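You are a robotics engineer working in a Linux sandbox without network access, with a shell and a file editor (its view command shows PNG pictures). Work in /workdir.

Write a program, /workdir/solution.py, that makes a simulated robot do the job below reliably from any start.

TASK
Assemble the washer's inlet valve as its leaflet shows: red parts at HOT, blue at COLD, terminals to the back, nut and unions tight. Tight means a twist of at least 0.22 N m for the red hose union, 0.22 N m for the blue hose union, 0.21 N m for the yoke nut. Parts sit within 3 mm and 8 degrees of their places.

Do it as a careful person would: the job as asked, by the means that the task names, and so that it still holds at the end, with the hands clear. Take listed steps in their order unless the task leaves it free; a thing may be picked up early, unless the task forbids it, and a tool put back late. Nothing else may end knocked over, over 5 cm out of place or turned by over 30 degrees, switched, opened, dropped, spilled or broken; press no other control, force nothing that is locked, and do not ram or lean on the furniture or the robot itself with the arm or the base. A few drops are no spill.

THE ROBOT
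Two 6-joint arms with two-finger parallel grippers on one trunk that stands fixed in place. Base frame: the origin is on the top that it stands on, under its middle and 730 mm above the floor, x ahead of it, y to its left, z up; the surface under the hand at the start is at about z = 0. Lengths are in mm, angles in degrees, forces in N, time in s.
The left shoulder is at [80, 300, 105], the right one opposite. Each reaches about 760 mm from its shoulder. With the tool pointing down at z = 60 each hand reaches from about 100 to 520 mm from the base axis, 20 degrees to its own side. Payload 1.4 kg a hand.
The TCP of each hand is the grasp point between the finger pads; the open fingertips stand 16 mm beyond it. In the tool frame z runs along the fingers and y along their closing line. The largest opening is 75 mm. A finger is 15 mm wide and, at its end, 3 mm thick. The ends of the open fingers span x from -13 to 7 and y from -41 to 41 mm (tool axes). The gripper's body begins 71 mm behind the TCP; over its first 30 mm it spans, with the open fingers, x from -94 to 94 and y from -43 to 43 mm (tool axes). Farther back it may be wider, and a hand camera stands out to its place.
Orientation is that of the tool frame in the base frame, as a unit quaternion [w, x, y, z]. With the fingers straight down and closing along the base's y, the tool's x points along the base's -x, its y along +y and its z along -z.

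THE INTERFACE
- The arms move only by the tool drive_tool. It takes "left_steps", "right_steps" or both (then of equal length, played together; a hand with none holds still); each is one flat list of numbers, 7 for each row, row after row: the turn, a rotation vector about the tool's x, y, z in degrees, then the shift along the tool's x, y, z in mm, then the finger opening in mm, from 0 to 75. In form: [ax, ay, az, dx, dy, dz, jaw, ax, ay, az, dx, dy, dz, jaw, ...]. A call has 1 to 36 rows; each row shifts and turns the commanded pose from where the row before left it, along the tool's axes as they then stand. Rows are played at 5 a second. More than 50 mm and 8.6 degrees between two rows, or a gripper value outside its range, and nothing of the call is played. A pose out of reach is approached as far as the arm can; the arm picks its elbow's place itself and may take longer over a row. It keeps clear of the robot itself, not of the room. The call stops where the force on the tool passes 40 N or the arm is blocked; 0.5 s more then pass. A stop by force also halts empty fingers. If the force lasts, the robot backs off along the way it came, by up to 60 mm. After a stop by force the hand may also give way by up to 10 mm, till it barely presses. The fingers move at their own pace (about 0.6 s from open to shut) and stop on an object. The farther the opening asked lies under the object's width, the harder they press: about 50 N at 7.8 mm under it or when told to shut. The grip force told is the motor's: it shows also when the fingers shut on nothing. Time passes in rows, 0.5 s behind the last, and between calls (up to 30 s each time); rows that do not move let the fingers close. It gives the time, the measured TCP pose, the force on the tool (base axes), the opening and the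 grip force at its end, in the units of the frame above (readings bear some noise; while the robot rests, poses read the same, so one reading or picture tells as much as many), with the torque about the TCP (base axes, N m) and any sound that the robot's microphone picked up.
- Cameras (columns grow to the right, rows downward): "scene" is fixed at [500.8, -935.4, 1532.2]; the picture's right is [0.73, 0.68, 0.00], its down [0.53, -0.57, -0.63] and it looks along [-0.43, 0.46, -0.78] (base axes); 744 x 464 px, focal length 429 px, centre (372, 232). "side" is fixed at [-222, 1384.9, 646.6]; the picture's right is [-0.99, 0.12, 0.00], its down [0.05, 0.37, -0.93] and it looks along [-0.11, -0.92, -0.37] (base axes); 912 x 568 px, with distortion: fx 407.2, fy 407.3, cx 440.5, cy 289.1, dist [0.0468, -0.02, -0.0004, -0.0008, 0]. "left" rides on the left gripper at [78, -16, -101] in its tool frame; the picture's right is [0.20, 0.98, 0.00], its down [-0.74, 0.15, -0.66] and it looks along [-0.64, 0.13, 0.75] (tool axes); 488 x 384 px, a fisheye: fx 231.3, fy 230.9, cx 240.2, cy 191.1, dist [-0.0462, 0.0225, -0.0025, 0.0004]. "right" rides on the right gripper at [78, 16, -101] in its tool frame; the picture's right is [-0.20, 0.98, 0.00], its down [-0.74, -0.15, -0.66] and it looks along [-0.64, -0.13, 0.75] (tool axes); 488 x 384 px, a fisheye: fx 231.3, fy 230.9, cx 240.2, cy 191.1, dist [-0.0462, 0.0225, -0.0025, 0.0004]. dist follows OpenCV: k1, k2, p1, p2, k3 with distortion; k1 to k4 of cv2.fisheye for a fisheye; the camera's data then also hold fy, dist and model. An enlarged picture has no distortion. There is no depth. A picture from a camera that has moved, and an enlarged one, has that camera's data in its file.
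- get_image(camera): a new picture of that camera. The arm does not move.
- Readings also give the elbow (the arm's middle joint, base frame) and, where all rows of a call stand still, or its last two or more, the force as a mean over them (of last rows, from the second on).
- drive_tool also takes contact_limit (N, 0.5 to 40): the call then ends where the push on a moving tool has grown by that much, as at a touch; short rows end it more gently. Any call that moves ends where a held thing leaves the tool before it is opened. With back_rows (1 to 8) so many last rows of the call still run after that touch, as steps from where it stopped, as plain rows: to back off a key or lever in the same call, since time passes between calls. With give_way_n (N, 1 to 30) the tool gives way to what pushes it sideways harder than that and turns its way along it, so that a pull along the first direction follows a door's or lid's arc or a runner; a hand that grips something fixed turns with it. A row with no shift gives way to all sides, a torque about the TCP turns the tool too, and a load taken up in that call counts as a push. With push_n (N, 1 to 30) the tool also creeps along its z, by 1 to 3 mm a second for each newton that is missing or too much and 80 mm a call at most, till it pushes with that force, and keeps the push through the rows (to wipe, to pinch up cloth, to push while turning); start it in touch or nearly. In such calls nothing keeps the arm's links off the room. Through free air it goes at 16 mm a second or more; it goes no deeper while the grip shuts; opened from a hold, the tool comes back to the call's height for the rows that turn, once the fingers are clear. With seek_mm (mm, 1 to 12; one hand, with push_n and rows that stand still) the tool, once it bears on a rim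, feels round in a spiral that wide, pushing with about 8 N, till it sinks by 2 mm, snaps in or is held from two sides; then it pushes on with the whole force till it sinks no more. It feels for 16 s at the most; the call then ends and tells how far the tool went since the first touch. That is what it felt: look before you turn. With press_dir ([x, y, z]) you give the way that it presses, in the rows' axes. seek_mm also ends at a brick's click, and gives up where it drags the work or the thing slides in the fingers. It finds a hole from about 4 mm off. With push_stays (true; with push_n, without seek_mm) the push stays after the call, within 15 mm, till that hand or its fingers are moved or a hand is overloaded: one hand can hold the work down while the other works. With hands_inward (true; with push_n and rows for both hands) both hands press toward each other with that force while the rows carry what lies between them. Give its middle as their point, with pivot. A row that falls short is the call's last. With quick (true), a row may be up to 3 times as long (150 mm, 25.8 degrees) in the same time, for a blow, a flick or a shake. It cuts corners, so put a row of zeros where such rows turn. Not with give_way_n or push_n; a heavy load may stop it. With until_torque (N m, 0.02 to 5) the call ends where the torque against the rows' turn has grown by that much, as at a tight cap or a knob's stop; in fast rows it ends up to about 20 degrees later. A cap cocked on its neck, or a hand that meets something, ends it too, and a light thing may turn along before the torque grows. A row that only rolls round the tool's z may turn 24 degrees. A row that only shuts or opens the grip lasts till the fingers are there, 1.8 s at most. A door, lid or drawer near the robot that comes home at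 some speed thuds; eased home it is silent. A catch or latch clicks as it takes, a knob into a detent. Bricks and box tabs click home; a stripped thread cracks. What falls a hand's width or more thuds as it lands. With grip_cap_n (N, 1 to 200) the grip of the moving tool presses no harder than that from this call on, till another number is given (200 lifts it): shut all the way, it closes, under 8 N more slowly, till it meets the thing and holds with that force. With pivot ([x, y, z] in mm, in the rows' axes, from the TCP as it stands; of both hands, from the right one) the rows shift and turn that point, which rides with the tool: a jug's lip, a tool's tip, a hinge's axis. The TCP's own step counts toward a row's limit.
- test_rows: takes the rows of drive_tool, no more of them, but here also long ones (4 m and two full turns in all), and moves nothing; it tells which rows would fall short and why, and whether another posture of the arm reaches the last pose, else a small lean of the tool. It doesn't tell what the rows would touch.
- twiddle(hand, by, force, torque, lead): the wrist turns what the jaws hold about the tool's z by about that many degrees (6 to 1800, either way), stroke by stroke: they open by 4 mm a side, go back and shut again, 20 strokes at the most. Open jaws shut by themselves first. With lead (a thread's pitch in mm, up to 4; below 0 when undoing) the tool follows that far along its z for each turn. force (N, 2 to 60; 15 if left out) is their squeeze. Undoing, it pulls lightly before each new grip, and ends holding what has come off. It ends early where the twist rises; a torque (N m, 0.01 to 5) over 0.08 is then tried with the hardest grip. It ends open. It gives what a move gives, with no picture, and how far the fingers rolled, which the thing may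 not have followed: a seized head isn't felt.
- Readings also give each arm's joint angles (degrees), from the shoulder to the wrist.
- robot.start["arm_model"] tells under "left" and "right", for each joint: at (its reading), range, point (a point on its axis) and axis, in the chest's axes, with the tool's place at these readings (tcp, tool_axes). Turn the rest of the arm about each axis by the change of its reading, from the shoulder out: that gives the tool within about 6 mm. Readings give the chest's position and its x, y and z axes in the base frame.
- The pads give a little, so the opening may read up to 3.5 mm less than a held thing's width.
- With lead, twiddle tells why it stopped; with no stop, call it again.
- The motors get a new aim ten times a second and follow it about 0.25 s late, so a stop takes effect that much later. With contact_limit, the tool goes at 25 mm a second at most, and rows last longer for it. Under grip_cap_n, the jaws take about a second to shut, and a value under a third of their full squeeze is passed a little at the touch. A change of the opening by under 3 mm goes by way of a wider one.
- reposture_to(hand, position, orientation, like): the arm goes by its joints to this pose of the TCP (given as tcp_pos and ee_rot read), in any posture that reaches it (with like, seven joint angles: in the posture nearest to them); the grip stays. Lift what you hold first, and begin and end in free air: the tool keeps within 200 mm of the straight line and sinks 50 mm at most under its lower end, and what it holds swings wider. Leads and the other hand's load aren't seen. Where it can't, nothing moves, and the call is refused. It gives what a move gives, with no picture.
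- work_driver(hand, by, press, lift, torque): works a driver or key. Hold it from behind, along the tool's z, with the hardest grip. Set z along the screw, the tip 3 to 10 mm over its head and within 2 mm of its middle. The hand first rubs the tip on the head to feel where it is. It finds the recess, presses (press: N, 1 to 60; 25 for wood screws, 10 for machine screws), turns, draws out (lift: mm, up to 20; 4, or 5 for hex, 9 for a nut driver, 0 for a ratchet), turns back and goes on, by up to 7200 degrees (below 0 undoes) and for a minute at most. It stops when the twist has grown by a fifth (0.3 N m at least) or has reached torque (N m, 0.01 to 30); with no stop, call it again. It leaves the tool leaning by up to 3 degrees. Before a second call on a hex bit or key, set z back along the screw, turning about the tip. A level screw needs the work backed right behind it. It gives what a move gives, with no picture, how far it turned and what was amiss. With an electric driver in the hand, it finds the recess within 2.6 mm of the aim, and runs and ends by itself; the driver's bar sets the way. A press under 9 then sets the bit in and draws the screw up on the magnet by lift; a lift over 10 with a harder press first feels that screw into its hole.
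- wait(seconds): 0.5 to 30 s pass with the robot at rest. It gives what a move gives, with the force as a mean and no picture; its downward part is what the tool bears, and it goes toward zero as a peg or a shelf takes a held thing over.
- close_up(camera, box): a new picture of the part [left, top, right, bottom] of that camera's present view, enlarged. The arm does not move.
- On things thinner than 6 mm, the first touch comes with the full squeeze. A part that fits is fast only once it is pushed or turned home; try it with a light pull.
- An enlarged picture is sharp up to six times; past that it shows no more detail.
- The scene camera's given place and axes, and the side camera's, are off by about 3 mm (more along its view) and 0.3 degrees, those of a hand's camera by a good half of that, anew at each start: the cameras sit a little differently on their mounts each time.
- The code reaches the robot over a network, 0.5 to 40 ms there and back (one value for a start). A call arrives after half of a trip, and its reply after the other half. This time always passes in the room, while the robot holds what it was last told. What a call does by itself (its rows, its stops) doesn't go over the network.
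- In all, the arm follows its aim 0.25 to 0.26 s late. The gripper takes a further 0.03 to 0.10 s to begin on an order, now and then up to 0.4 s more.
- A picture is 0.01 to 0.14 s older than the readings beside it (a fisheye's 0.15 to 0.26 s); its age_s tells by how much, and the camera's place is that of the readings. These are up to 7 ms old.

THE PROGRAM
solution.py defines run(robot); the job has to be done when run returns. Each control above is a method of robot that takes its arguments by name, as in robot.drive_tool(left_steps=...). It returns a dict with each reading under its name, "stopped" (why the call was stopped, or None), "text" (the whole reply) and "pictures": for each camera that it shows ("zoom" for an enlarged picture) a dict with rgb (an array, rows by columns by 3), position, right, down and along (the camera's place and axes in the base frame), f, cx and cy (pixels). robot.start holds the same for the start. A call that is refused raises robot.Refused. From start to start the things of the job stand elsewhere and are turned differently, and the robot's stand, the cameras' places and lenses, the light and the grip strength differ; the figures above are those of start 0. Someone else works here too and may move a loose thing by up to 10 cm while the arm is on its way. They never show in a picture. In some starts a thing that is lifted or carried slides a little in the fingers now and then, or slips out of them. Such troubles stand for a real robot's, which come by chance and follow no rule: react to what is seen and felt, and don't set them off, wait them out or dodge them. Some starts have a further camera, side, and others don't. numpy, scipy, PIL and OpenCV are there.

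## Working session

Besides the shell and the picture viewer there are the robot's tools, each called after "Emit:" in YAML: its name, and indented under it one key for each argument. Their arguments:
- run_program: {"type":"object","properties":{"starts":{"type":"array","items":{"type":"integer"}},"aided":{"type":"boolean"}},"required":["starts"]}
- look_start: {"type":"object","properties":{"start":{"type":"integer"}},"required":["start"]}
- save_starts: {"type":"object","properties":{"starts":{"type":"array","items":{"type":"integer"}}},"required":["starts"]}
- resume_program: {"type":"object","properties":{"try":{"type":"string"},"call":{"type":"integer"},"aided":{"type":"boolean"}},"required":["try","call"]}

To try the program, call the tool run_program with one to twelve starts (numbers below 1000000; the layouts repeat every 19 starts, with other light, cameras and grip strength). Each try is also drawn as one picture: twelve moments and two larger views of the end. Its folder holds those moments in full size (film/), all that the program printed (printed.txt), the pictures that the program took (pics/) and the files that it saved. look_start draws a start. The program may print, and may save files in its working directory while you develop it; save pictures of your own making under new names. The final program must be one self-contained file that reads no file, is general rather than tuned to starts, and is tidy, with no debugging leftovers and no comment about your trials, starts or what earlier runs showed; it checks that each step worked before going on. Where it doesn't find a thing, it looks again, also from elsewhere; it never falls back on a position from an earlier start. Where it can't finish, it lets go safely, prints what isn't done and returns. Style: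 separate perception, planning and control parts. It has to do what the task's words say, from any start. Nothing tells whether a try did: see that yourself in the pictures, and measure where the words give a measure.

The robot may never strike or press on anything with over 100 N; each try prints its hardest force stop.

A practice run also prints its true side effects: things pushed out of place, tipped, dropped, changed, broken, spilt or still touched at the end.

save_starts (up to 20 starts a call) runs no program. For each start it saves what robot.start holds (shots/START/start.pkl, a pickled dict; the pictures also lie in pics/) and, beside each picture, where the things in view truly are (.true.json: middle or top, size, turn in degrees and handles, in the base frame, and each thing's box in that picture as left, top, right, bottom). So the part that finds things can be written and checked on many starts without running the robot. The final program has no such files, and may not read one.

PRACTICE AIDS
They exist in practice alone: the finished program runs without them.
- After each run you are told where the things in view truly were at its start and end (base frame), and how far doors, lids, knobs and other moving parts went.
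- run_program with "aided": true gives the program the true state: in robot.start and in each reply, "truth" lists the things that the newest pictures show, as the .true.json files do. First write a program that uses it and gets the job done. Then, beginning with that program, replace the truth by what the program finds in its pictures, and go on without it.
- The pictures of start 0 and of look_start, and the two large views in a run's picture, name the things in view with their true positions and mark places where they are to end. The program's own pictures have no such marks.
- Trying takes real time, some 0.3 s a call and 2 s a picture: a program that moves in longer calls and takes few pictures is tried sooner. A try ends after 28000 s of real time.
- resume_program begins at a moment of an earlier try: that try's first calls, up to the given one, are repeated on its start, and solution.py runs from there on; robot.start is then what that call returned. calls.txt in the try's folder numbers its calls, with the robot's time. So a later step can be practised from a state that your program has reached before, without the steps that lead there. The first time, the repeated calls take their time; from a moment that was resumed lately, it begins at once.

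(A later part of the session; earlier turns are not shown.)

```bash
cd /workdir && wc -l src/* && cat src/a_geometry.py src/b_shapes.py src/c_robot_model.py
```

```text
   138 src/a_geometry.py
   178 src/b_shapes.py
   108 src/c_robot_model.py
   243 src/d_catalogue.py
   189 src/e_pictures.py
   202 src/f_finding.py
    55 src/g_calibration.py
   149 src/h_planning.py
   170 src/i_transfers.py
   221 src/j_arm.py
   221 src/k_scout.py
   175 src/l_hands.py
   146 src/m_job.py
  2195 total
from collections import Counter, namedtuple
from copy import copy
from functools import cached_property, lru_cache
from itertools import permutations

import cv2
import numpy as np
from scipy.optimize import least_squares
from scipy.spatial.transform import Rotation

# =============================================================================
# Geometry: poses are 4 x 4 matrices, singly or in stacks; units are mm and degrees
# =============================================================================

UP = np.array([0.0, 0.0, 1.0])
DOWN = np.diag([-1.0, 1.0, -1.0])
RANDOM = np.random.default_rng(0)


def norm(v):
    return np.linalg.norm(v, axis=-1)


def unit(v):
    v = np.asarray(v, float)
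    return v / np.maximum(norm(v), 1e-12)[..., None]


def sin(degrees):
    return np.sin(np.radians(degrees))


def cos(degrees):
    return np.cos(np.radians(degrees))


def arctan(y, x):
    return np.degrees(np.arctan2(y, x))


def wrap(degrees, period=360.0):
    return (degrees + period / 2) % period - period / 2


def heading(v):
    return arctan(v[..., 1], v[..., 0])


def angle_between(a, b):
    return arctan(norm(np.cross(a, b)), np.sum(a * b, -1))


def rotation(vector):
    angle = norm(vector)[..., None, None]
    K = np.cross(np.eye(3), unit(vector)[..., None, :])
    return np.eye(3) + sin(angle) * K + (1 - cos(angle)) * K @ K


def rotation_vector(R):
    return Rotation.from_matrix(R.reshape(-1, 3, 3)).as_rotvec(degrees=True).reshape(R.shape[:-1])


def turn(axis, degrees):
    """The rotation about 'x', 'y' or 'z'."""
    return rotation(np.multiply.outer(degrees, np.eye(3)['xyz'.index(axis)]))


def swing(a, b):
    """The smallest rotation that takes direction a to direction b."""
    return rotation(unit(np.cross(a, b) + [1e-9, 0, 0]) * angle_between(a, b)[..., None])


def pose(position=(0, 0, 0), R=np.eye(3)):
    T = np.zeros(np.broadcast_shapes(np.shape(position)[:-1], np.shape(R)[:-2]) + (4, 4))
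    T[..., :3, :3], T[..., :3, 3], T[..., 3, 3] = R, position, 1
    return T


def spin(degrees):
    return pose(R=turn('z', degrees))


def rotate(R, vector):
    return (R[..., :3, :3] @ np.asarray(vector, float)[..., None])[..., 0]


def inverse(T):
    R = T[..., :3, :3].swapaxes(-1, -2)
    return pose(-rotate(R, T[..., :3, 3]), R)


def apply(T, points):
    """Points of the frame T in the outer frame; for a stack of poses, one set of points each."""
    shift = T[:3, 3] if T.ndim == 2 else T[..., None, :3, 3]
    return np.asarray(points, float) @ T[..., :3, :3].swapaxes(-1, -2) + shift


def shifted(T, shift):
    return pose(shift) @ T


def raised(T, height):
    return shifted(T, np.multiply.outer(height, UP))


def nudged(T, step):
    """T after a step (shift, rotation vector) along the outer axes, turned about its own origin."""
    return pose(T[..., :3, 3] + step[..., :3], rotation(step[..., 3:]) @ T[..., :3, :3])


def difference(A, B):
    """The step for nudged() that takes B to A."""
    turned = A[..., :3, :3] @ B[..., :3, :3].swapaxes(-1, -2)
    return np.concatenate([A[..., :3, 3] - B[..., :3, 3], rotation_vector(turned)], -1)


def upright(T):
    """T with its z axis set to the vertical."""
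    return pose(T[..., :3, 3], swing(T[..., :3, 2], UP) @ T[..., :3, :3])


def levelled(T, height):
    return pose([*T[:2, 3], height], turn('z', heading(T[:3, 0])))


def tilt(T):
    return angle_between(T[..., :3, 2], UP)


def grid(*ranges):
    return [values.ravel() for values in np.meshgrid(*ranges)]


def hand_axes(yaw, lean, cant=0.0):
    """The tool pointing down, leant towards a heading and canted about that heading."""
    return turn('z', yaw) @ turn('y', -np.asarray(lean)) @ turn('x', cant) @ DOWN


# =============================================================================
# Models: solids, and the edges that they show from an eye
# =============================================================================

PATCH = 2.5


class Solid:
    """A mesh through rings of points, each counter-clockwise, going up on its outside.

    It is closed by two caps or, if hollow, by joining the last ring to the first.
    """

    def __init__(self, rings, paint=None, hollow=False):
        self.rings, self.paint, self.hollow = np.asarray(rings, float), paint, hollow
        count, n = self.rings.shape[:2]
        i, j, ends = np.arange(n), (np.arange(n) + 1) % n, np.full(n, count * n)
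        faces = [] if hollow else [(ends, j, i), (ends + 1, ends - n + i, ends - n + j)]
        for ring in range(count if hollow else count - 1):
            low, high = ring * n, (ring + 1) % count * n
            faces += [(low + i, low + j, high + j), (low + i, high + j, high + i)]
        faces = np.hstack(faces).T
        self.vertices = np.vstack([self.rings.reshape(-1, 3), self.rings[[0, -1]].mean(1)])
        self.corners = a, b, c = self.vertices[faces.T]
        self.normals = np.cross(b - a, c - a)
        self.middle = (self.vertices.min(0) + self.vertices.max(0)) / 2
        self.radius = norm(self.vertices - self.middle).max()
        sides = np.sort(np.stack([faces, np.roll(faces, 1, 1)], -1).reshape(-1, 2))
        order = np.lexsort(sides.T)
        self.edges, self.edge_faces = sides[order[::2]], (order // 3).reshape(-1, 2)

    def facing(self, eye):
        return np.sum(self.normals * (eye - self.corners[0]), 1) > 0

    def silhouette(self, eye):
        front = self.facing(eye)[self.edge_faces]
        return self.vertices[self.edges[front[:, 0] != front[:, 1]]]

    def hides(self, eye, points, slack):
        hidden = np.zeros(len(points), bool)
        rays, length = unit(points - eye), norm(points - eye)
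        near = np.flatnonzero(np.sum((self.middle - eye) ** 2) - (rays @ (self.middle - eye)) ** 2 < self.radius ** 2)
        if len(near):
            front = self.facing(eye)
            a, b, c = self.corners[:, front] - eye
            i, j = np.nonzero((rays[near] @ np.cross([b, c, a], [a, b, c]).swapaxes(1, 2) > 0).all(0))
            normals = self.normals[front][j]
            depth = np.sum(a[j] * normals, 1) / np.sum(rays[near[i]] * normals, 1)
            hidden[near[i[depth < length[near[i]] - slack]]] = True
        return hidden

    def surface(self, spacing):
        """Points spread evenly over the surface, and their normals."""
        area = np.cumsum(norm(self.normals)) / 2
        index = np.arange(int(area[-1] / spacing ** 2) + 1) + 0.5
        face = np.searchsorted(area, index / len(index) * area[-1])
        u, v = np.sqrt(index * 0.7549 % 1)[:, None], (index * 0.5698 % 1)[:, None]
        a, b, c = self.corners[:, face]
        return a + u * (b - a) + u * v * (c - b), unit(self.normals[face])


def circle(radius, z, x=0.0, y=0.0, lobes=0.0):
    a = np.arange(0, 360, 10)
    radius = 1.0025 * radius + lobes * cos(6 * a)
    return np.column_stack([x + radius * cos(a), y + radius * sin(a), np.full(len(a), float(z))])


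def rounded(half_x, half_y, corner, z, x=0.0, y=0.0):
    points = [(sx * (half_x - corner) + corner * cos(a), sy * (half_y - corner) + corner * sin(a), 0.0)
              for k, (sx, sy) in enumerate([(1, 1), (-1, 1), (-1, -1), (1, -1)])
              for a in 90 * k + np.linspace(0, 90, 6 if corner else 1)]
    return np.array(points) + [x, y, z]


def lathe(profile, paint=None, x=0.0, y=0.0, hollow=False):
    return Solid([circle(r, z, x, y) for r, z in profile], paint, hollow)


def box(xs, ys, zs, paint=None, corner=0.0):
    return Solid([rounded(np.ptp(xs) / 2, np.ptp(ys) / 2, corner, z, np.mean(xs), np.mean(ys)) for z in zs], paint)


def rod(start, end, radius):
    T = pose(start, swing(UP, end - start))
    return Solid([apply(T, circle(radius, z)[::4]) for z in (-radius, norm(end - start) + radius)])


class Shape:
    """Solids, and closed lines on them that show as edges wherever they can be seen."""

    def __init__(self, solids, lines=()):
        self.solids, self.lines = solids, lines
        self.vertices = np.vstack([solid.vertices for solid in solids])
        self.middle = (self.vertices.min(0) + self.vertices.max(0)) / 2
        self.radius = norm(self.vertices - self.middle).max()

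    def hides(self, eye, points, slack=0.8):
        return np.any([solid.hides(eye, points, slack) for solid in self.solids], 0)

    def contains(self, points):
        return np.all([self.hides(self.middle + 500 * way, points, 1.5) for way in np.r_[np.eye(3), -np.eye(3)]], 0)

    def edges(self, eye, spacing):
        """Points on the edges seen from the eye, their tangents, and the length each stands for."""
        segments = np.concatenate([solid.silhouette(eye) for solid in self.solids]
                                  + [np.stack([line, np.roll(line, -1, 0)], 1) for line in self.lines])
        _, first = np.unique(np.round(segments.sum(1) @ [1.0, 0.713, 0.377], 3), return_index=True)
        start, span = segments[first, 0], segments[first, 1] - segments[first, 0]
        length = norm(span)
        count = np.maximum(np.round(length / spacing), 1).astype(int)
        owner = np.repeat(np.arange(len(start)), count)
        share = (np.arange(len(owner)) - np.repeat(np.cumsum(count) - count, count) + 0.5) / count[owner]
        points = start[owner] + share[:, None] * span[owner]
        seen = ~self.hides(eye, points) & (length[owner] > 1e-3)
        return points[seen], unit(span[owner][seen]), (length / count)[owner][seen]

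    def cloud(self, spacing):
        return np.vstack([solid.surface(spacing)[0] for solid in self.solids])

    @cached_property
    def skin(self):
        """Points on the painted solids, their normals, and their paints."""
        patches = [(*solid.surface(PATCH), solid.paint) for solid in self.solids if solid.paint]
        return (np.vstack([patch[0] for patch in patches] or [np.zeros((0, 3))]),
                np.vstack([patch[1] for patch in patches] or [np.zeros((0, 3))]),
                np.array([paint for points, _, paint in patches for _ in points]))


def combined(placed):
    """One shape out of several (shape, pose) pairs."""
    return Shape([Solid(apply(T, solid.rings), hollow=solid.hollow) for shape, T in placed for solid in shape.solids],
                 [apply(T, line) for shape, T in placed for line in shape.lines])


class Relief:
    """The height of the highest thing over each square mm of the table, widened step by step."""

    ORIGIN, SIZE = np.array([-150, -750]), np.array([1000, 1500])
    MARGINS = (0, 1, 2, 3, 5, 8, 12, 18)

    def __init__(self, things):
        heights = np.zeros(self.SIZE, np.uint8)
        slices = [apply(T, np.vstack(pair)) for shape, T in things for solid in shape.solids
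                  for pair in zip(solid.rings, solid.rings[1:])]
        for points in sorted(slices, key=lambda points: points[:, 2].max()):
            outline = cv2.convexHull(np.int32(np.round((points[:, :2] - self.ORIGIN)[:, ::-1] * 16)))
            cv2.fillConvexPoly(heights, outline, int(np.clip(np.round(points[:, 2].max()), 0, 255)), shift=4)
        self.levels = {}
        for margin in range(self.MARGINS[-1] + 1):
            if margin in self.MARGINS:
                self.levels[margin] = heights
            heights = cv2.dilate(heights, cv2.getStructuringElement((cv2.MORPH_RECT, cv2.MORPH_CROSS)[margin % 2], (3, 3)))

    def cells(self, points):
        cells = np.clip(np.round(points[..., :2] - self.ORIGIN), 0, self.SIZE - 1).astype(int)
        return cells[..., 0], cells[..., 1]

    def height(self, points):
        return self.levels[0][self.cells(points)]

    def heights_near(self, point, radius):
        (left, right), (front, back) = self.cells(point + np.array([[-radius], [radius]]))
        return set(self.levels[0][left:right + 1, front:back + 1].ravel().tolist())

    def clearance(self, poses, cloud, headroom=np.inf):
        """The widest margin that a cloud keeps at each pose, or -1; downwards, headroom is enough."""
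        if len(poses) > 100:
            return np.concatenate([self.clearance(poses[i:i + 100], cloud, headroom) for i in range(0, len(poses), 100)])
        points = apply(poses, cloud)
        (x, y), z = self.cells(points), points[..., 2]
        result, owner = np.full(len(poses), -1.0), np.indices(z.shape)[0]
        for margin in self.MARGINS[::-1]:
            tight = z < self.levels[margin][x, y] + float(min(margin, headroom))
            x, y, z, owner = x[tight], y[tight], z[tight], owner[tight]
            result[(result < 0) & (np.bincount(owner, minlength=len(poses)) == 0)] = margin
        return result


# =============================================================================
# Models: the robot
# =============================================================================

SIDES = {'left': 1, 'right': -1}
SHOULDER_OUT, SHOULDER_Z, ELBOW_ZERO = 20.0, 105.0, 13.75
LINKS = np.array([264.0, 252.25, 74.0])
WRIST_TO_TCP = np.array([44.0, 0.0, 166.3])
JOINT_LIMITS = np.array([[-148, 148], [-88, 118], [28, 175], [-88, 88], [-88, 88], [-118, 118]])
WIDE_OPEN, NARROW = 75.0, 10.0

# Cross-sections of a finger in the tool frame: z, its span in x, its span beyond half the opening.
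FINGER = [(-48.0, (-70.8, 7.2), (3.0, 22.6)), (-38.4, (-53.3, 7.2), (2.5, 18.6)),
          (-11.4, (-28.5, 7.0), (0.66, 7.5)), (15.6, (-5.2, 6.8), (-0.06, 2.83))]
FINGERTIP, FINGERTIP_HALF_WIDTH = np.array([0.8, 0.0, 15.6]), 6.0
PALM = Shape([box((-76, -14), (-58, 58), (-72, -48)), box((-94, -2), (-46, 46), (-200, -68))])
CAMERAS = {side: Shape([box((56, 100), (-22 - 16 * side, 22 - 16 * side), (-125, -79)), box((0, 70), (-20, 20), (-150, -105))])
           for side in SIDES.values()}
STAND = Shape([lathe([(56, 0), (56, 250)])]
              + [solid for y in (300, -300) for solid in (box((24, 96), (y - 100, y + 100), (0, 4)),
                                                          lathe([(42, 0), (42, 60), (56, 60), (56, 150)], x=60, y=y))])


def arm_base(side):
    return np.array([60.0, 300.0 * side, 0.0])


def link_slopes(q):
    return np.cumsum(q[..., 1:4], -1) - [0, ELBOW_ZERO, 0]


def joint_points(side, q):
    """The shoulder, the elbow, the end of the forearm and the middle of the wrist."""
    slopes = link_slopes(q)
    links = np.stack([LINKS * sin(slopes), 0 * slopes, LINKS * cos(slopes)], -1)
    points = np.cumsum(np.insert(links, 0, [SHOULDER_OUT, 0, SHOULDER_Z], -2), -2)
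    return apply(pose(arm_base(side), turn('z', q[..., 0])), points)


def forward(side, q):
    R = turn('z', q[..., 0]) @ turn('y', link_slopes(q)[..., 2]) @ turn('x', q[..., 4]) @ turn('z', q[..., 5])
    return pose(joint_points(side, q)[..., 3, :] + R @ WRIST_TO_TCP, R)


def joints(side, T):
    """The joint angles for a tool pose; out of reach, the elbow comes out past its limit."""
    wrist = T[..., :3, 3] - rotate(T, WRIST_TO_TCP) - arm_base(side)
    swivel = heading(wrist)
    R = turn('z', -swivel) @ T[..., :3, :3]
    slope = arctan(R[..., 0, 2], R[..., 2, 2]) % 360
    out = norm(wrist[..., :2]) - SHOULDER_OUT - LINKS[2] * sin(slope)
    up = wrist[..., 2] - SHOULDER_Z - LINKS[2] * cos(slope)
    upper, fore = LINKS[:2]
    bend = np.degrees(np.arccos(np.clip((out ** 2 + up ** 2 - upper ** 2 - fore ** 2) / (2 * upper * fore), -1, 1)))
    shoulder = arctan(out, up) - arctan(fore * sin(bend), upper + fore * cos(bend))
    return np.stack([swivel, shoulder, bend + ELBOW_ZERO, slope - shoulder - bend - ELBOW_ZERO,
                     arctan(-R[..., 1, 2], norm(R[..., 1, :2])), arctan(R[..., 1, 0], R[..., 1, 1])], -1)


def joint_room(q):
    """How far the joints are from the nearest limit."""
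    return np.minimum(q - JOINT_LIMITS[:, 0], JOINT_LIMITS[:, 1] - q).min(-1)


@lru_cache(maxsize=None)
def hand_outline(side):
    """Points on the hand, and how far each has to stay from the axis of the upper arm."""
    clouds = [np.vstack([shape.vertices, shape.cloud(30)]) for shape in (fingers(45), PALM, CAMERAS[side])]
    return np.vstack(clouds), np.repeat([72, 72, 48], [len(cloud) for cloud in clouds])


def freedom(side, q):
    """How far postures are from the joints' limits (degrees) and from meeting the robot itself (2 mm for a degree)."""
    outline, least = hand_outline(side)
    points, joint = apply(forward(side, q), outline), joint_points(side, q)[..., None, :]
    shoulder, along = joint[..., 0, :, :], unit(joint[..., 1, :, :] - joint[..., 0, :, :])
    nearest = shoulder + along * np.clip(np.sum((points - shoulder) * along, -1, keepdims=True), 0, LINKS[0])
    from_base = norm(np.maximum(np.abs(points - arm_base(side)) - [36, 100, 40], 0))
    from_arms = np.minimum(norm(points - nearest), norm(points - arm_base(-side) - [SHOULDER_OUT, 0, SHOULDER_Z]))
    gaps = np.min([from_arms - least, from_base - 22, norm(points[..., :2]) - 72, points[..., 0] - 30], (0, -1))
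    return np.minimum(joint_room(q), 4 + gaps / 2)


def within_limits(q):
    return np.clip(q, JOINT_LIMITS[:, 0] + 2, JOINT_LIMITS[:, 1] - 2)


def weight_torques(q):
    """Roughly what the arm's own weight puts on each joint, in N m."""
    slopes = link_slopes(q)
    levers = LINKS * sin(slopes) / 1000
    wrist = 10 * (levers[..., 2] + 0.056 * sin(slopes[..., 2]) * cos(q[..., 4]))
    elbow = wrist + 18 * levers[..., 1]
    sideways = 0.56 * cos(slopes[..., 2]) * sin(q[..., 4])
    return np.stack([0 * wrist, elbow + 28 * levers[..., 0], elbow, wrist, sideways, 0 * wrist], -1)


def links(side, q):
    points = joint_points(side, q)
    return Shape([rod(a, b, 40) for a, b in zip(points, points[1:])])


def fingers(opening, margin=0.0):
    return Shape([Solid([rounded(np.ptp(xs) / 2 + margin, np.ptp(ys) / 2 + margin, 0, z + margin,
                                 np.mean(xs), side * (opening / 2 + np.mean(ys))) for z, xs, ys in FINGER])
                  for side in (1, -1)])
```

```bash
cd /workdir && cat src/d_catalogue.py
```

```text
# =============================================================================
# Models: the valve on its board, the parts, and the steps of the leaflet
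# =============================================================================

# The valve's frame lies in the middle of its top face: x to the back, y towards HOT.
VALVE_TOP, BOARD_TOP, REST_TOP = 48, 12, 20
SOCKET_X, SOCKET_Y, INLET_X, INLET_Y, INLET_TOP, STUD_TOP = 30.0, 40.0, -30.0, 45.0, 22.66, 60.7
HOT, COLD = 1, -1

VALVE = Shape(
    [box((-56, 56), (-77.9, 77.9), (-25.4, 0.1), corner=9.9), box((-74.2, 74.2), (-114.4, 114.4), (-27.45, -26.85)),
     lathe([(6.85, 0), (6.85, 37.6), (2.9, 37.6), (2.9, STUD_TOP)], x=SOCKET_X),
     rod(np.array([56.0, 0, -13]), np.array([79.0, 0, -13]), 7.5)]
    + [lathe([(12.37, 0.87), (12.37, 10.4), (13.19, 11.4), (13.19, 21.55), (12.07, INLET_TOP)], x=INLET_X, y=y)
       for y in (INLET_Y, -INLET_Y)],
    [line for side in (HOT, COLD) for line in (circle(13.73, 0, SOCKET_X, side * SOCKET_Y),
                                               circle(18, 0.87, INLET_X, side * INLET_Y),
                                               circle(9.65, INLET_TOP, INLET_X, side * INLET_Y))])
BOARD = Shape([box((-205, 125), (-440, 440), (-48, -36))], [rounded(165, 440, 0, -36, x=-40)])
RINGS = [(x, side * y, r, z) for side in (HOT, COLD)
         for x, y, r, z in ((59, 250, 10.5, -28), (-37, 281, 13.5, -28), (-130, 190, 11, -28), (-130, 190, 7, -23))]
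RESTS = Shape([box((-159, -121), (y - 3.5, y + 3.5), (-36, -28)) for y in (55, 96)]
              + [lathe([(r - 4, -36), (r, -36), (r, z), (r - 4, z)], x=x, y=y, hollow=True) for x, y, r, z in RINGS],
              [circle(radius, z, x, y) for x, y, r, z in RINGS for radius in (r, r - 4)])

# The leaflet leans back behind the board; its frame lies on the table under the middle of its lower edge.
LEANING, BEHIND_BOARD = pose([0, 0, 5], turn('y', 30)), pose([134, 0, -VALVE_TOP])
LEAFLET = Shape([Solid(apply(LEANING, box((0, 1), (-210, 210), (0, 297)).rings))],
                [apply(LEANING, [[0, -110, 13], [0, -200, 13], [0, -200, 73], [0, -110, 73]])])


def leaflet_room(margin):
    """The room that the leaflet takes up with its prop, and a margin to each side."""
    return Shape([Solid([rounded(150 - 0.29 * z, 210 + margin, 0, z, 144 + 0.29 * z) for z in range(0, 300, 22)])])


# Where the fingers may take a part: a span along its axis, its width there, the headings of the
# tool and its greatest lean from the axis, the squeeze in N, and whether the part keeps its pose in it.
Hold = namedtuple('Hold', 'low high width headings lean squeeze exact', defaults=((0,), 180, 30, True))


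class Kind:
    """A kind of part; its frame lies in the middle of its foot.

    rests: the tilts at which it can lie on a level; period: the spin after which it looks alike.
    """

    def __init__(self, name, solids, lines, holds, rests, period=15):
        self.name, self.shape, self.rests, self.period = name, Shape(solids, lines), rests, period
        self.height, self.cloud = self.shape.vertices[:, 2].max(), self.shape.cloud(3)
        self.paint = Counter(self.shape.skin[2]).most_common(1)[0][0]
        foot = self.shape.vertices[self.shape.vertices[:, 2] < 0.1]
        self.tipping = arctan(np.abs(foot[:, 1]).max(initial=4), self.cloud[:, 2].mean())
        self.holds, grips = [], []
        for hold in holds:
            yaw, lean = grid(hold.headings, [lean for lean in range(-175, 181, 5) if abs(lean) <= hold.lean])
            slack = (hold.high - hold.low) / 2 - FINGERTIP_HALF_WIDTH * np.abs(sin(lean))
            z = (hold.low + hold.high) / 2 - slack * np.clip(2 * cos(lean), -1, 1)
            tips = rotate(turn('z', yaw), np.c_[3.5 * sin(lean), 0 * z, z])
            grips += list(pose(tips, hand_axes(yaw, lean)) @ pose(-FINGERTIP))
            self.holds += [hold] * len(z)
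        self.grips = np.array(grips)

    def respun(self, T, like):
        """The pose that looks just as T does and is spun most like another."""
        spun = heading(upright(inverse(T) @ like)[:3, 0])
        return T @ spin(spun if self.period <= 15 else spun - wrap(spun, self.period))


def grounded(kind, poses):
    """Poses of a part, each moved to have its lowest point at height 0."""
    return raised(poses, -apply(poses, kind.shape.vertices)[..., 2].min(-1))


DIAPHRAGM = Kind('diaphragm',
                 [lathe([(12.65, 0), (12.9, 0.55), (12.9, 7.9)], 'black'),
                  lathe([(8.24, 7.9), (8.24, 14.85), (7.6, 15.5), (5.27, 15.5), (5.27, 7.9)], 'grey')],
                 [circle(8.24, 7.9), circle(8.24, 14.85), circle(5.27, 15.5), circle(5.27, 7.9)],
                 [Hold(10.3, 16, 16.5, lean=35), Hold(1, 12, 25.8)], (0, 122, 180))
PLUNGER = Kind('plunger', [lathe([(4, 0), (4.96, 0.9), (4.96, 27), (4.02, 28.1)], 'steel')],
               [circle(4.96, 27), circle(4.02, 28.1)], [Hold(14, 27, 10)], (0, 90))
GUIDE = Kind('plunger guide',
             [lathe([(16.48, 0), (16.48, 4), (11.36, 4), (11.36, 35.95), (9.96, 38.3), (4.96, 38.3), (4.96, 44), (4, 45.8)],
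                    'yellow')],
             [circle(16.48, 0), circle(8.5, 0), circle(16.48, 4), circle(9.96, 38.3), circle(4, 45.8)],
             [Hold(18, 36, 22.7)], (0, 98))
YOKE = Kind('coil yoke', [box((-12.9, 12.9), (-61.7, 61.7), (3.7, 4), 'steel')],
            [circle(5.65, 4, 0, 39.9), circle(5.65, 4, 0, -39.9), circle(3.6, 4)],
            [Hold(-3, 4, 26, (90,), 50)], (0,), period=180)
NUT = Kind('yoke nut',
           [lathe([(7, 0), (7.7, 0.8), (7.7, 5.7)], 'yellow'),
            Solid([circle(r, z, lobes=0.75) for r, z in ((13.7, 5.7), (13.7, 15), (12, 16.9))], 'black')],
           [circle(5.55, 16.9, lobes=0.3), circle(3.3, 16.9)], [Hold(6, 16, 25.6, squeeze=45)], (0, 55, 90, 180), period=60)
STRAINER = Kind('strainer',
                [lathe([(6.2, 0), (8.15, 4), (8.15, 30), (7.7, 31)], 'steel')]
                + [lathe([(8.55, z), (8.55, z + 1.25)]) for z in (4, 12.55, 21.1, 29.6)],
                [circle(8.15, z) for z in (5.25, 13.8, 22.35)] + [circle(7.7, 31)], [Hold(20, 30, 17)], (0, 90, 180))
WASHER = Kind('hose washer',
              [lathe([(8.9, 0), (12.3, 0), (12.67, 0.4), (12.67, 3.4), (12.15, 3.95), (8.9, 3.95)], 'orange', hollow=True)],
              [circle(8.9, 3.95), circle(8.9, 0.02)], [Hold(0.6, 3.9, 25, lean=20, squeeze=3)], (0,))
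COILS, UNIONS = {}, {}
for _side, _colour in ((HOT, 'red'), (COLD, 'blue')):
    COILS[_side] = Kind(f'{_colour} coil',
                        [Solid([rounded(19 - d, 19 - d, 5.1 - d, z) for d, z in ((0.4, 0), (0, 0.4), (0, 33.55), (0.4, 33.95))],
                               _colour),
                         box((19, 25.6), (-10.6, 10.6), (8, 23.9), 'black'),
                         *(box((25.6, 34), ys, (15.45, 16.25), 'yellow') for ys in ((-8.5, -2.5), (2.5, 8.5)))],
                        [circle(11.93, 33.95), rounded(18.8, 18.8, 5.1, 33.85)], [Hold(18, 30, 38, (0, 180))], (0, 90), period=360)
    UNIONS[_side] = Kind(f'{_colour} hose union',
                         [lathe([(18, 0), (18.35, 14.6), (17.3, 17.6)], _colour),
                          lathe([(13.95, 17.7), (13.95, 21.7), (5.8, 24.5), (7.25, 28.5), (7.25, 39.8), (6, 44.8)], 'yellow')],
                         [circle(13.95, 17.75), circle(13.95, 21.7), circle(4.45, 44.8), circle(14.2, 0)], [Hold(3, 15, 36)], (0, 113))
KINDS = [DIAPHRAGM, PLUNGER, GUIDE, YOKE, NUT, STRAINER, WASHER, *COILS.values(), *UNIONS.values()]


class Step:
    """One part's place on the valve.

    entry: how far over its seat the part first meets what it goes onto; onto: the step that put that there;
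    drop: how far over its seat the fingers have to let go; thread, pitch and twist: of its thread, if any;
    home: the height over its seat under which it is past all that it could catch on.
    """

    def __init__(self, name, kind, seat, entry, onto=None, drop=0.0, thread=0.0, pitch=0.0, twist=0.0):
        self.name, self.kind, self.seat, self.entry, self.onto = name, kind, pose(seat), entry, onto
        self.drop, self.thread, self.pitch, self.twist = drop, thread, pitch, twist
        self.home = (entry + drop) / 2 if drop else thread + 1.5


def leaflet_steps():
    sockets, inlets = [], []
    for side, label in ((HOT, 'HOT'), (COLD, 'COLD')):
        x, y = SOCKET_X, side * SOCKET_Y
        diaphragm = Step(f'diaphragm at {label}', DIAPHRAGM, (x, y, -7.5), 7.5)
        plunger = Step(f'plunger at {label}', PLUNGER, (x, y, 0.4), 7.6, diaphragm)
        guide = Step(f'plunger guide at {label}', GUIDE, (x, y, 0), 28.4, plunger)
        sockets.append([diaphragm, plunger, guide, Step(f'coil at {label}', COILS[side], (x, y, 4), 41.8, guide)])
        x, y = INLET_X, side * INLET_Y
        strainer = Step(f'strainer at {label}', STRAINER, (x, y, 0.5), 22.2, drop=4)
        washer = Step(f'washer at {label}', WASHER, (x, y, INLET_TOP), 9, strainer, drop=2)
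        union = Step(f'hose union at {label}', UNIONS[side], (x, y, 12.7), 18.8, washer, thread=6.5, pitch=2.2, twist=0.22)
        inlets.append([strainer, washer, union])
    return [*(step for pair in zip(*sockets) for step in pair),
            Step('yoke', YOKE, (SOCKET_X, 0, 38.3), STUD_TOP - 38.3),
            Step('yoke nut', NUT, (SOCKET_X, 0, 42.5), STUD_TOP - 42.5, thread=7, pitch=1.0, twist=0.21),
            *(step for pair in zip(*inlets) for step in pair)]


STEPS = leaflet_steps()


class Thing:
    """A part that has been found. trust: how well its picture fitted; step: the one it was fitted in, if any."""

    def __init__(self, kind, T, trust):
        self.kind, self.pose, self.trust, self.step = kind, T, trust, None

    @property
    def middle(self):
        return apply(self.pose, self.kind.shape.middle)

    def overlaps(self, other):
        points = apply(inverse(self.pose) @ other.pose, other.kind.cloud)
        return norm(self.middle - other.middle) < 13 or self.kind.shape.contains(points).sum() > 3


class Bench:
    """What is known to stand on the table. The board's frame is the valve's as it was first found."""

    def __init__(self, valve):
        self.valve, self.board, self.things = valve, valve, []
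        self.place_leaflet(valve @ BEHIND_BOARD, margin=55)

    def place_leaflet(self, seen, margin):
        self.leaflet = leaflet_room(margin), levelled(seen, 0)
        self.ground = Relief(self.fixtures())

    def fixtures(self):
        return [(STAND, np.eye(4)), (VALVE, self.valve), (BOARD, self.board), (RESTS, self.board), self.leaflet]

    def move_valve(self, seen):
        valve = levelled(seen, VALVE_TOP)
        for thing in self.things:
            if thing.step:
                thing.pose = valve @ inverse(self.valve) @ thing.pose
        self.valve = valve

    def shapes(self, without=None):
        return self.fixtures() + [(thing.kind.shape, thing.pose) for thing in self.things if thing is not without]

    def assembly(self, without=None):
        """The valve with the parts on it, in its own frame."""
        return combined([(VALVE, np.eye(4))] + [(thing.kind.shape, inverse(self.valve) @ thing.pose)
                                                for thing in self.things if thing.step and thing is not without])

    def fitted(self, step):
        return next((thing for thing in self.things if thing.step is step), None)

    def seat(self, step):
        return self.valve @ step.seat

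    def height_over_seat(self, part, step):
        return part.pose[2, 3] - self.seat(step)[2, 3]

    def way_in(self, step, height):
        """Where a part belongs at some height over its seat: it follows the lean of what it passes over."""
        seat, base = self.seat(step), self.fitted(step.onto) if step.onto and not step.thread else None
        if base is None:
            return raised(seat, height)
        foot, top = (apply(base.pose, [[0, 0, 0], [0, 0, base.kind.height]]) - seat[:3, 3]) * [1, 1, 0]
        share = np.clip(height / step.entry, 0, 1)
        return shifted(seat, share * top + (0 if step.drop else 1 - share) * foot + height * UP)

    def next_step(self):
        return next((step for step in STEPS if not self.fitted(step)), None)

    def missing(self, trust=0.0):
        return Counter(step.kind for step in STEPS) - Counter(thing.kind for thing in self.things if thing.trust >= trust)

    def candidates(self, kind):
        """The most trusted loose parts of a kind, no more than are still needed."""
        needed = sum(step.kind is kind and not self.fitted(step) for step in STEPS)
        return sorted((thing for thing in self.things if thing.kind is kind and not thing.step),
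                      key=lambda thing: -thing.trust)[:needed]

    def enter(self, found):
        """Adds a part, unless one that was seen better stands in its place."""
        rivals = [thing for thing in self.things if not thing.step and thing.overlaps(found)]
        if all(thing.trust < found.trust for thing in rivals):
            same = next((thing for thing in rivals if thing.kind is found.kind), found)
            same.pose, same.trust = found.pose, found.trust
            self.things = [thing for thing in self.things if thing not in rivals] + [same]

    def forget(self, things):
        self.things = [thing for thing in self.things if thing not in things]

    def is_seated(self, part, step, slack=0.0):
        """Whether a part is in its place, or no more than slack over it."""
        off = inverse(self.seat(step)) @ part.pose
        spun = abs(wrap(heading(upright(off)[:3, 0]), part.kind.period)) if part.kind.period > 90 else 0
        return norm(off[:2, 3]) < 2.5 and -3 < off[2, 3] < 2.3 + slack and tilt(off) < 9 and spun < 4.5
```

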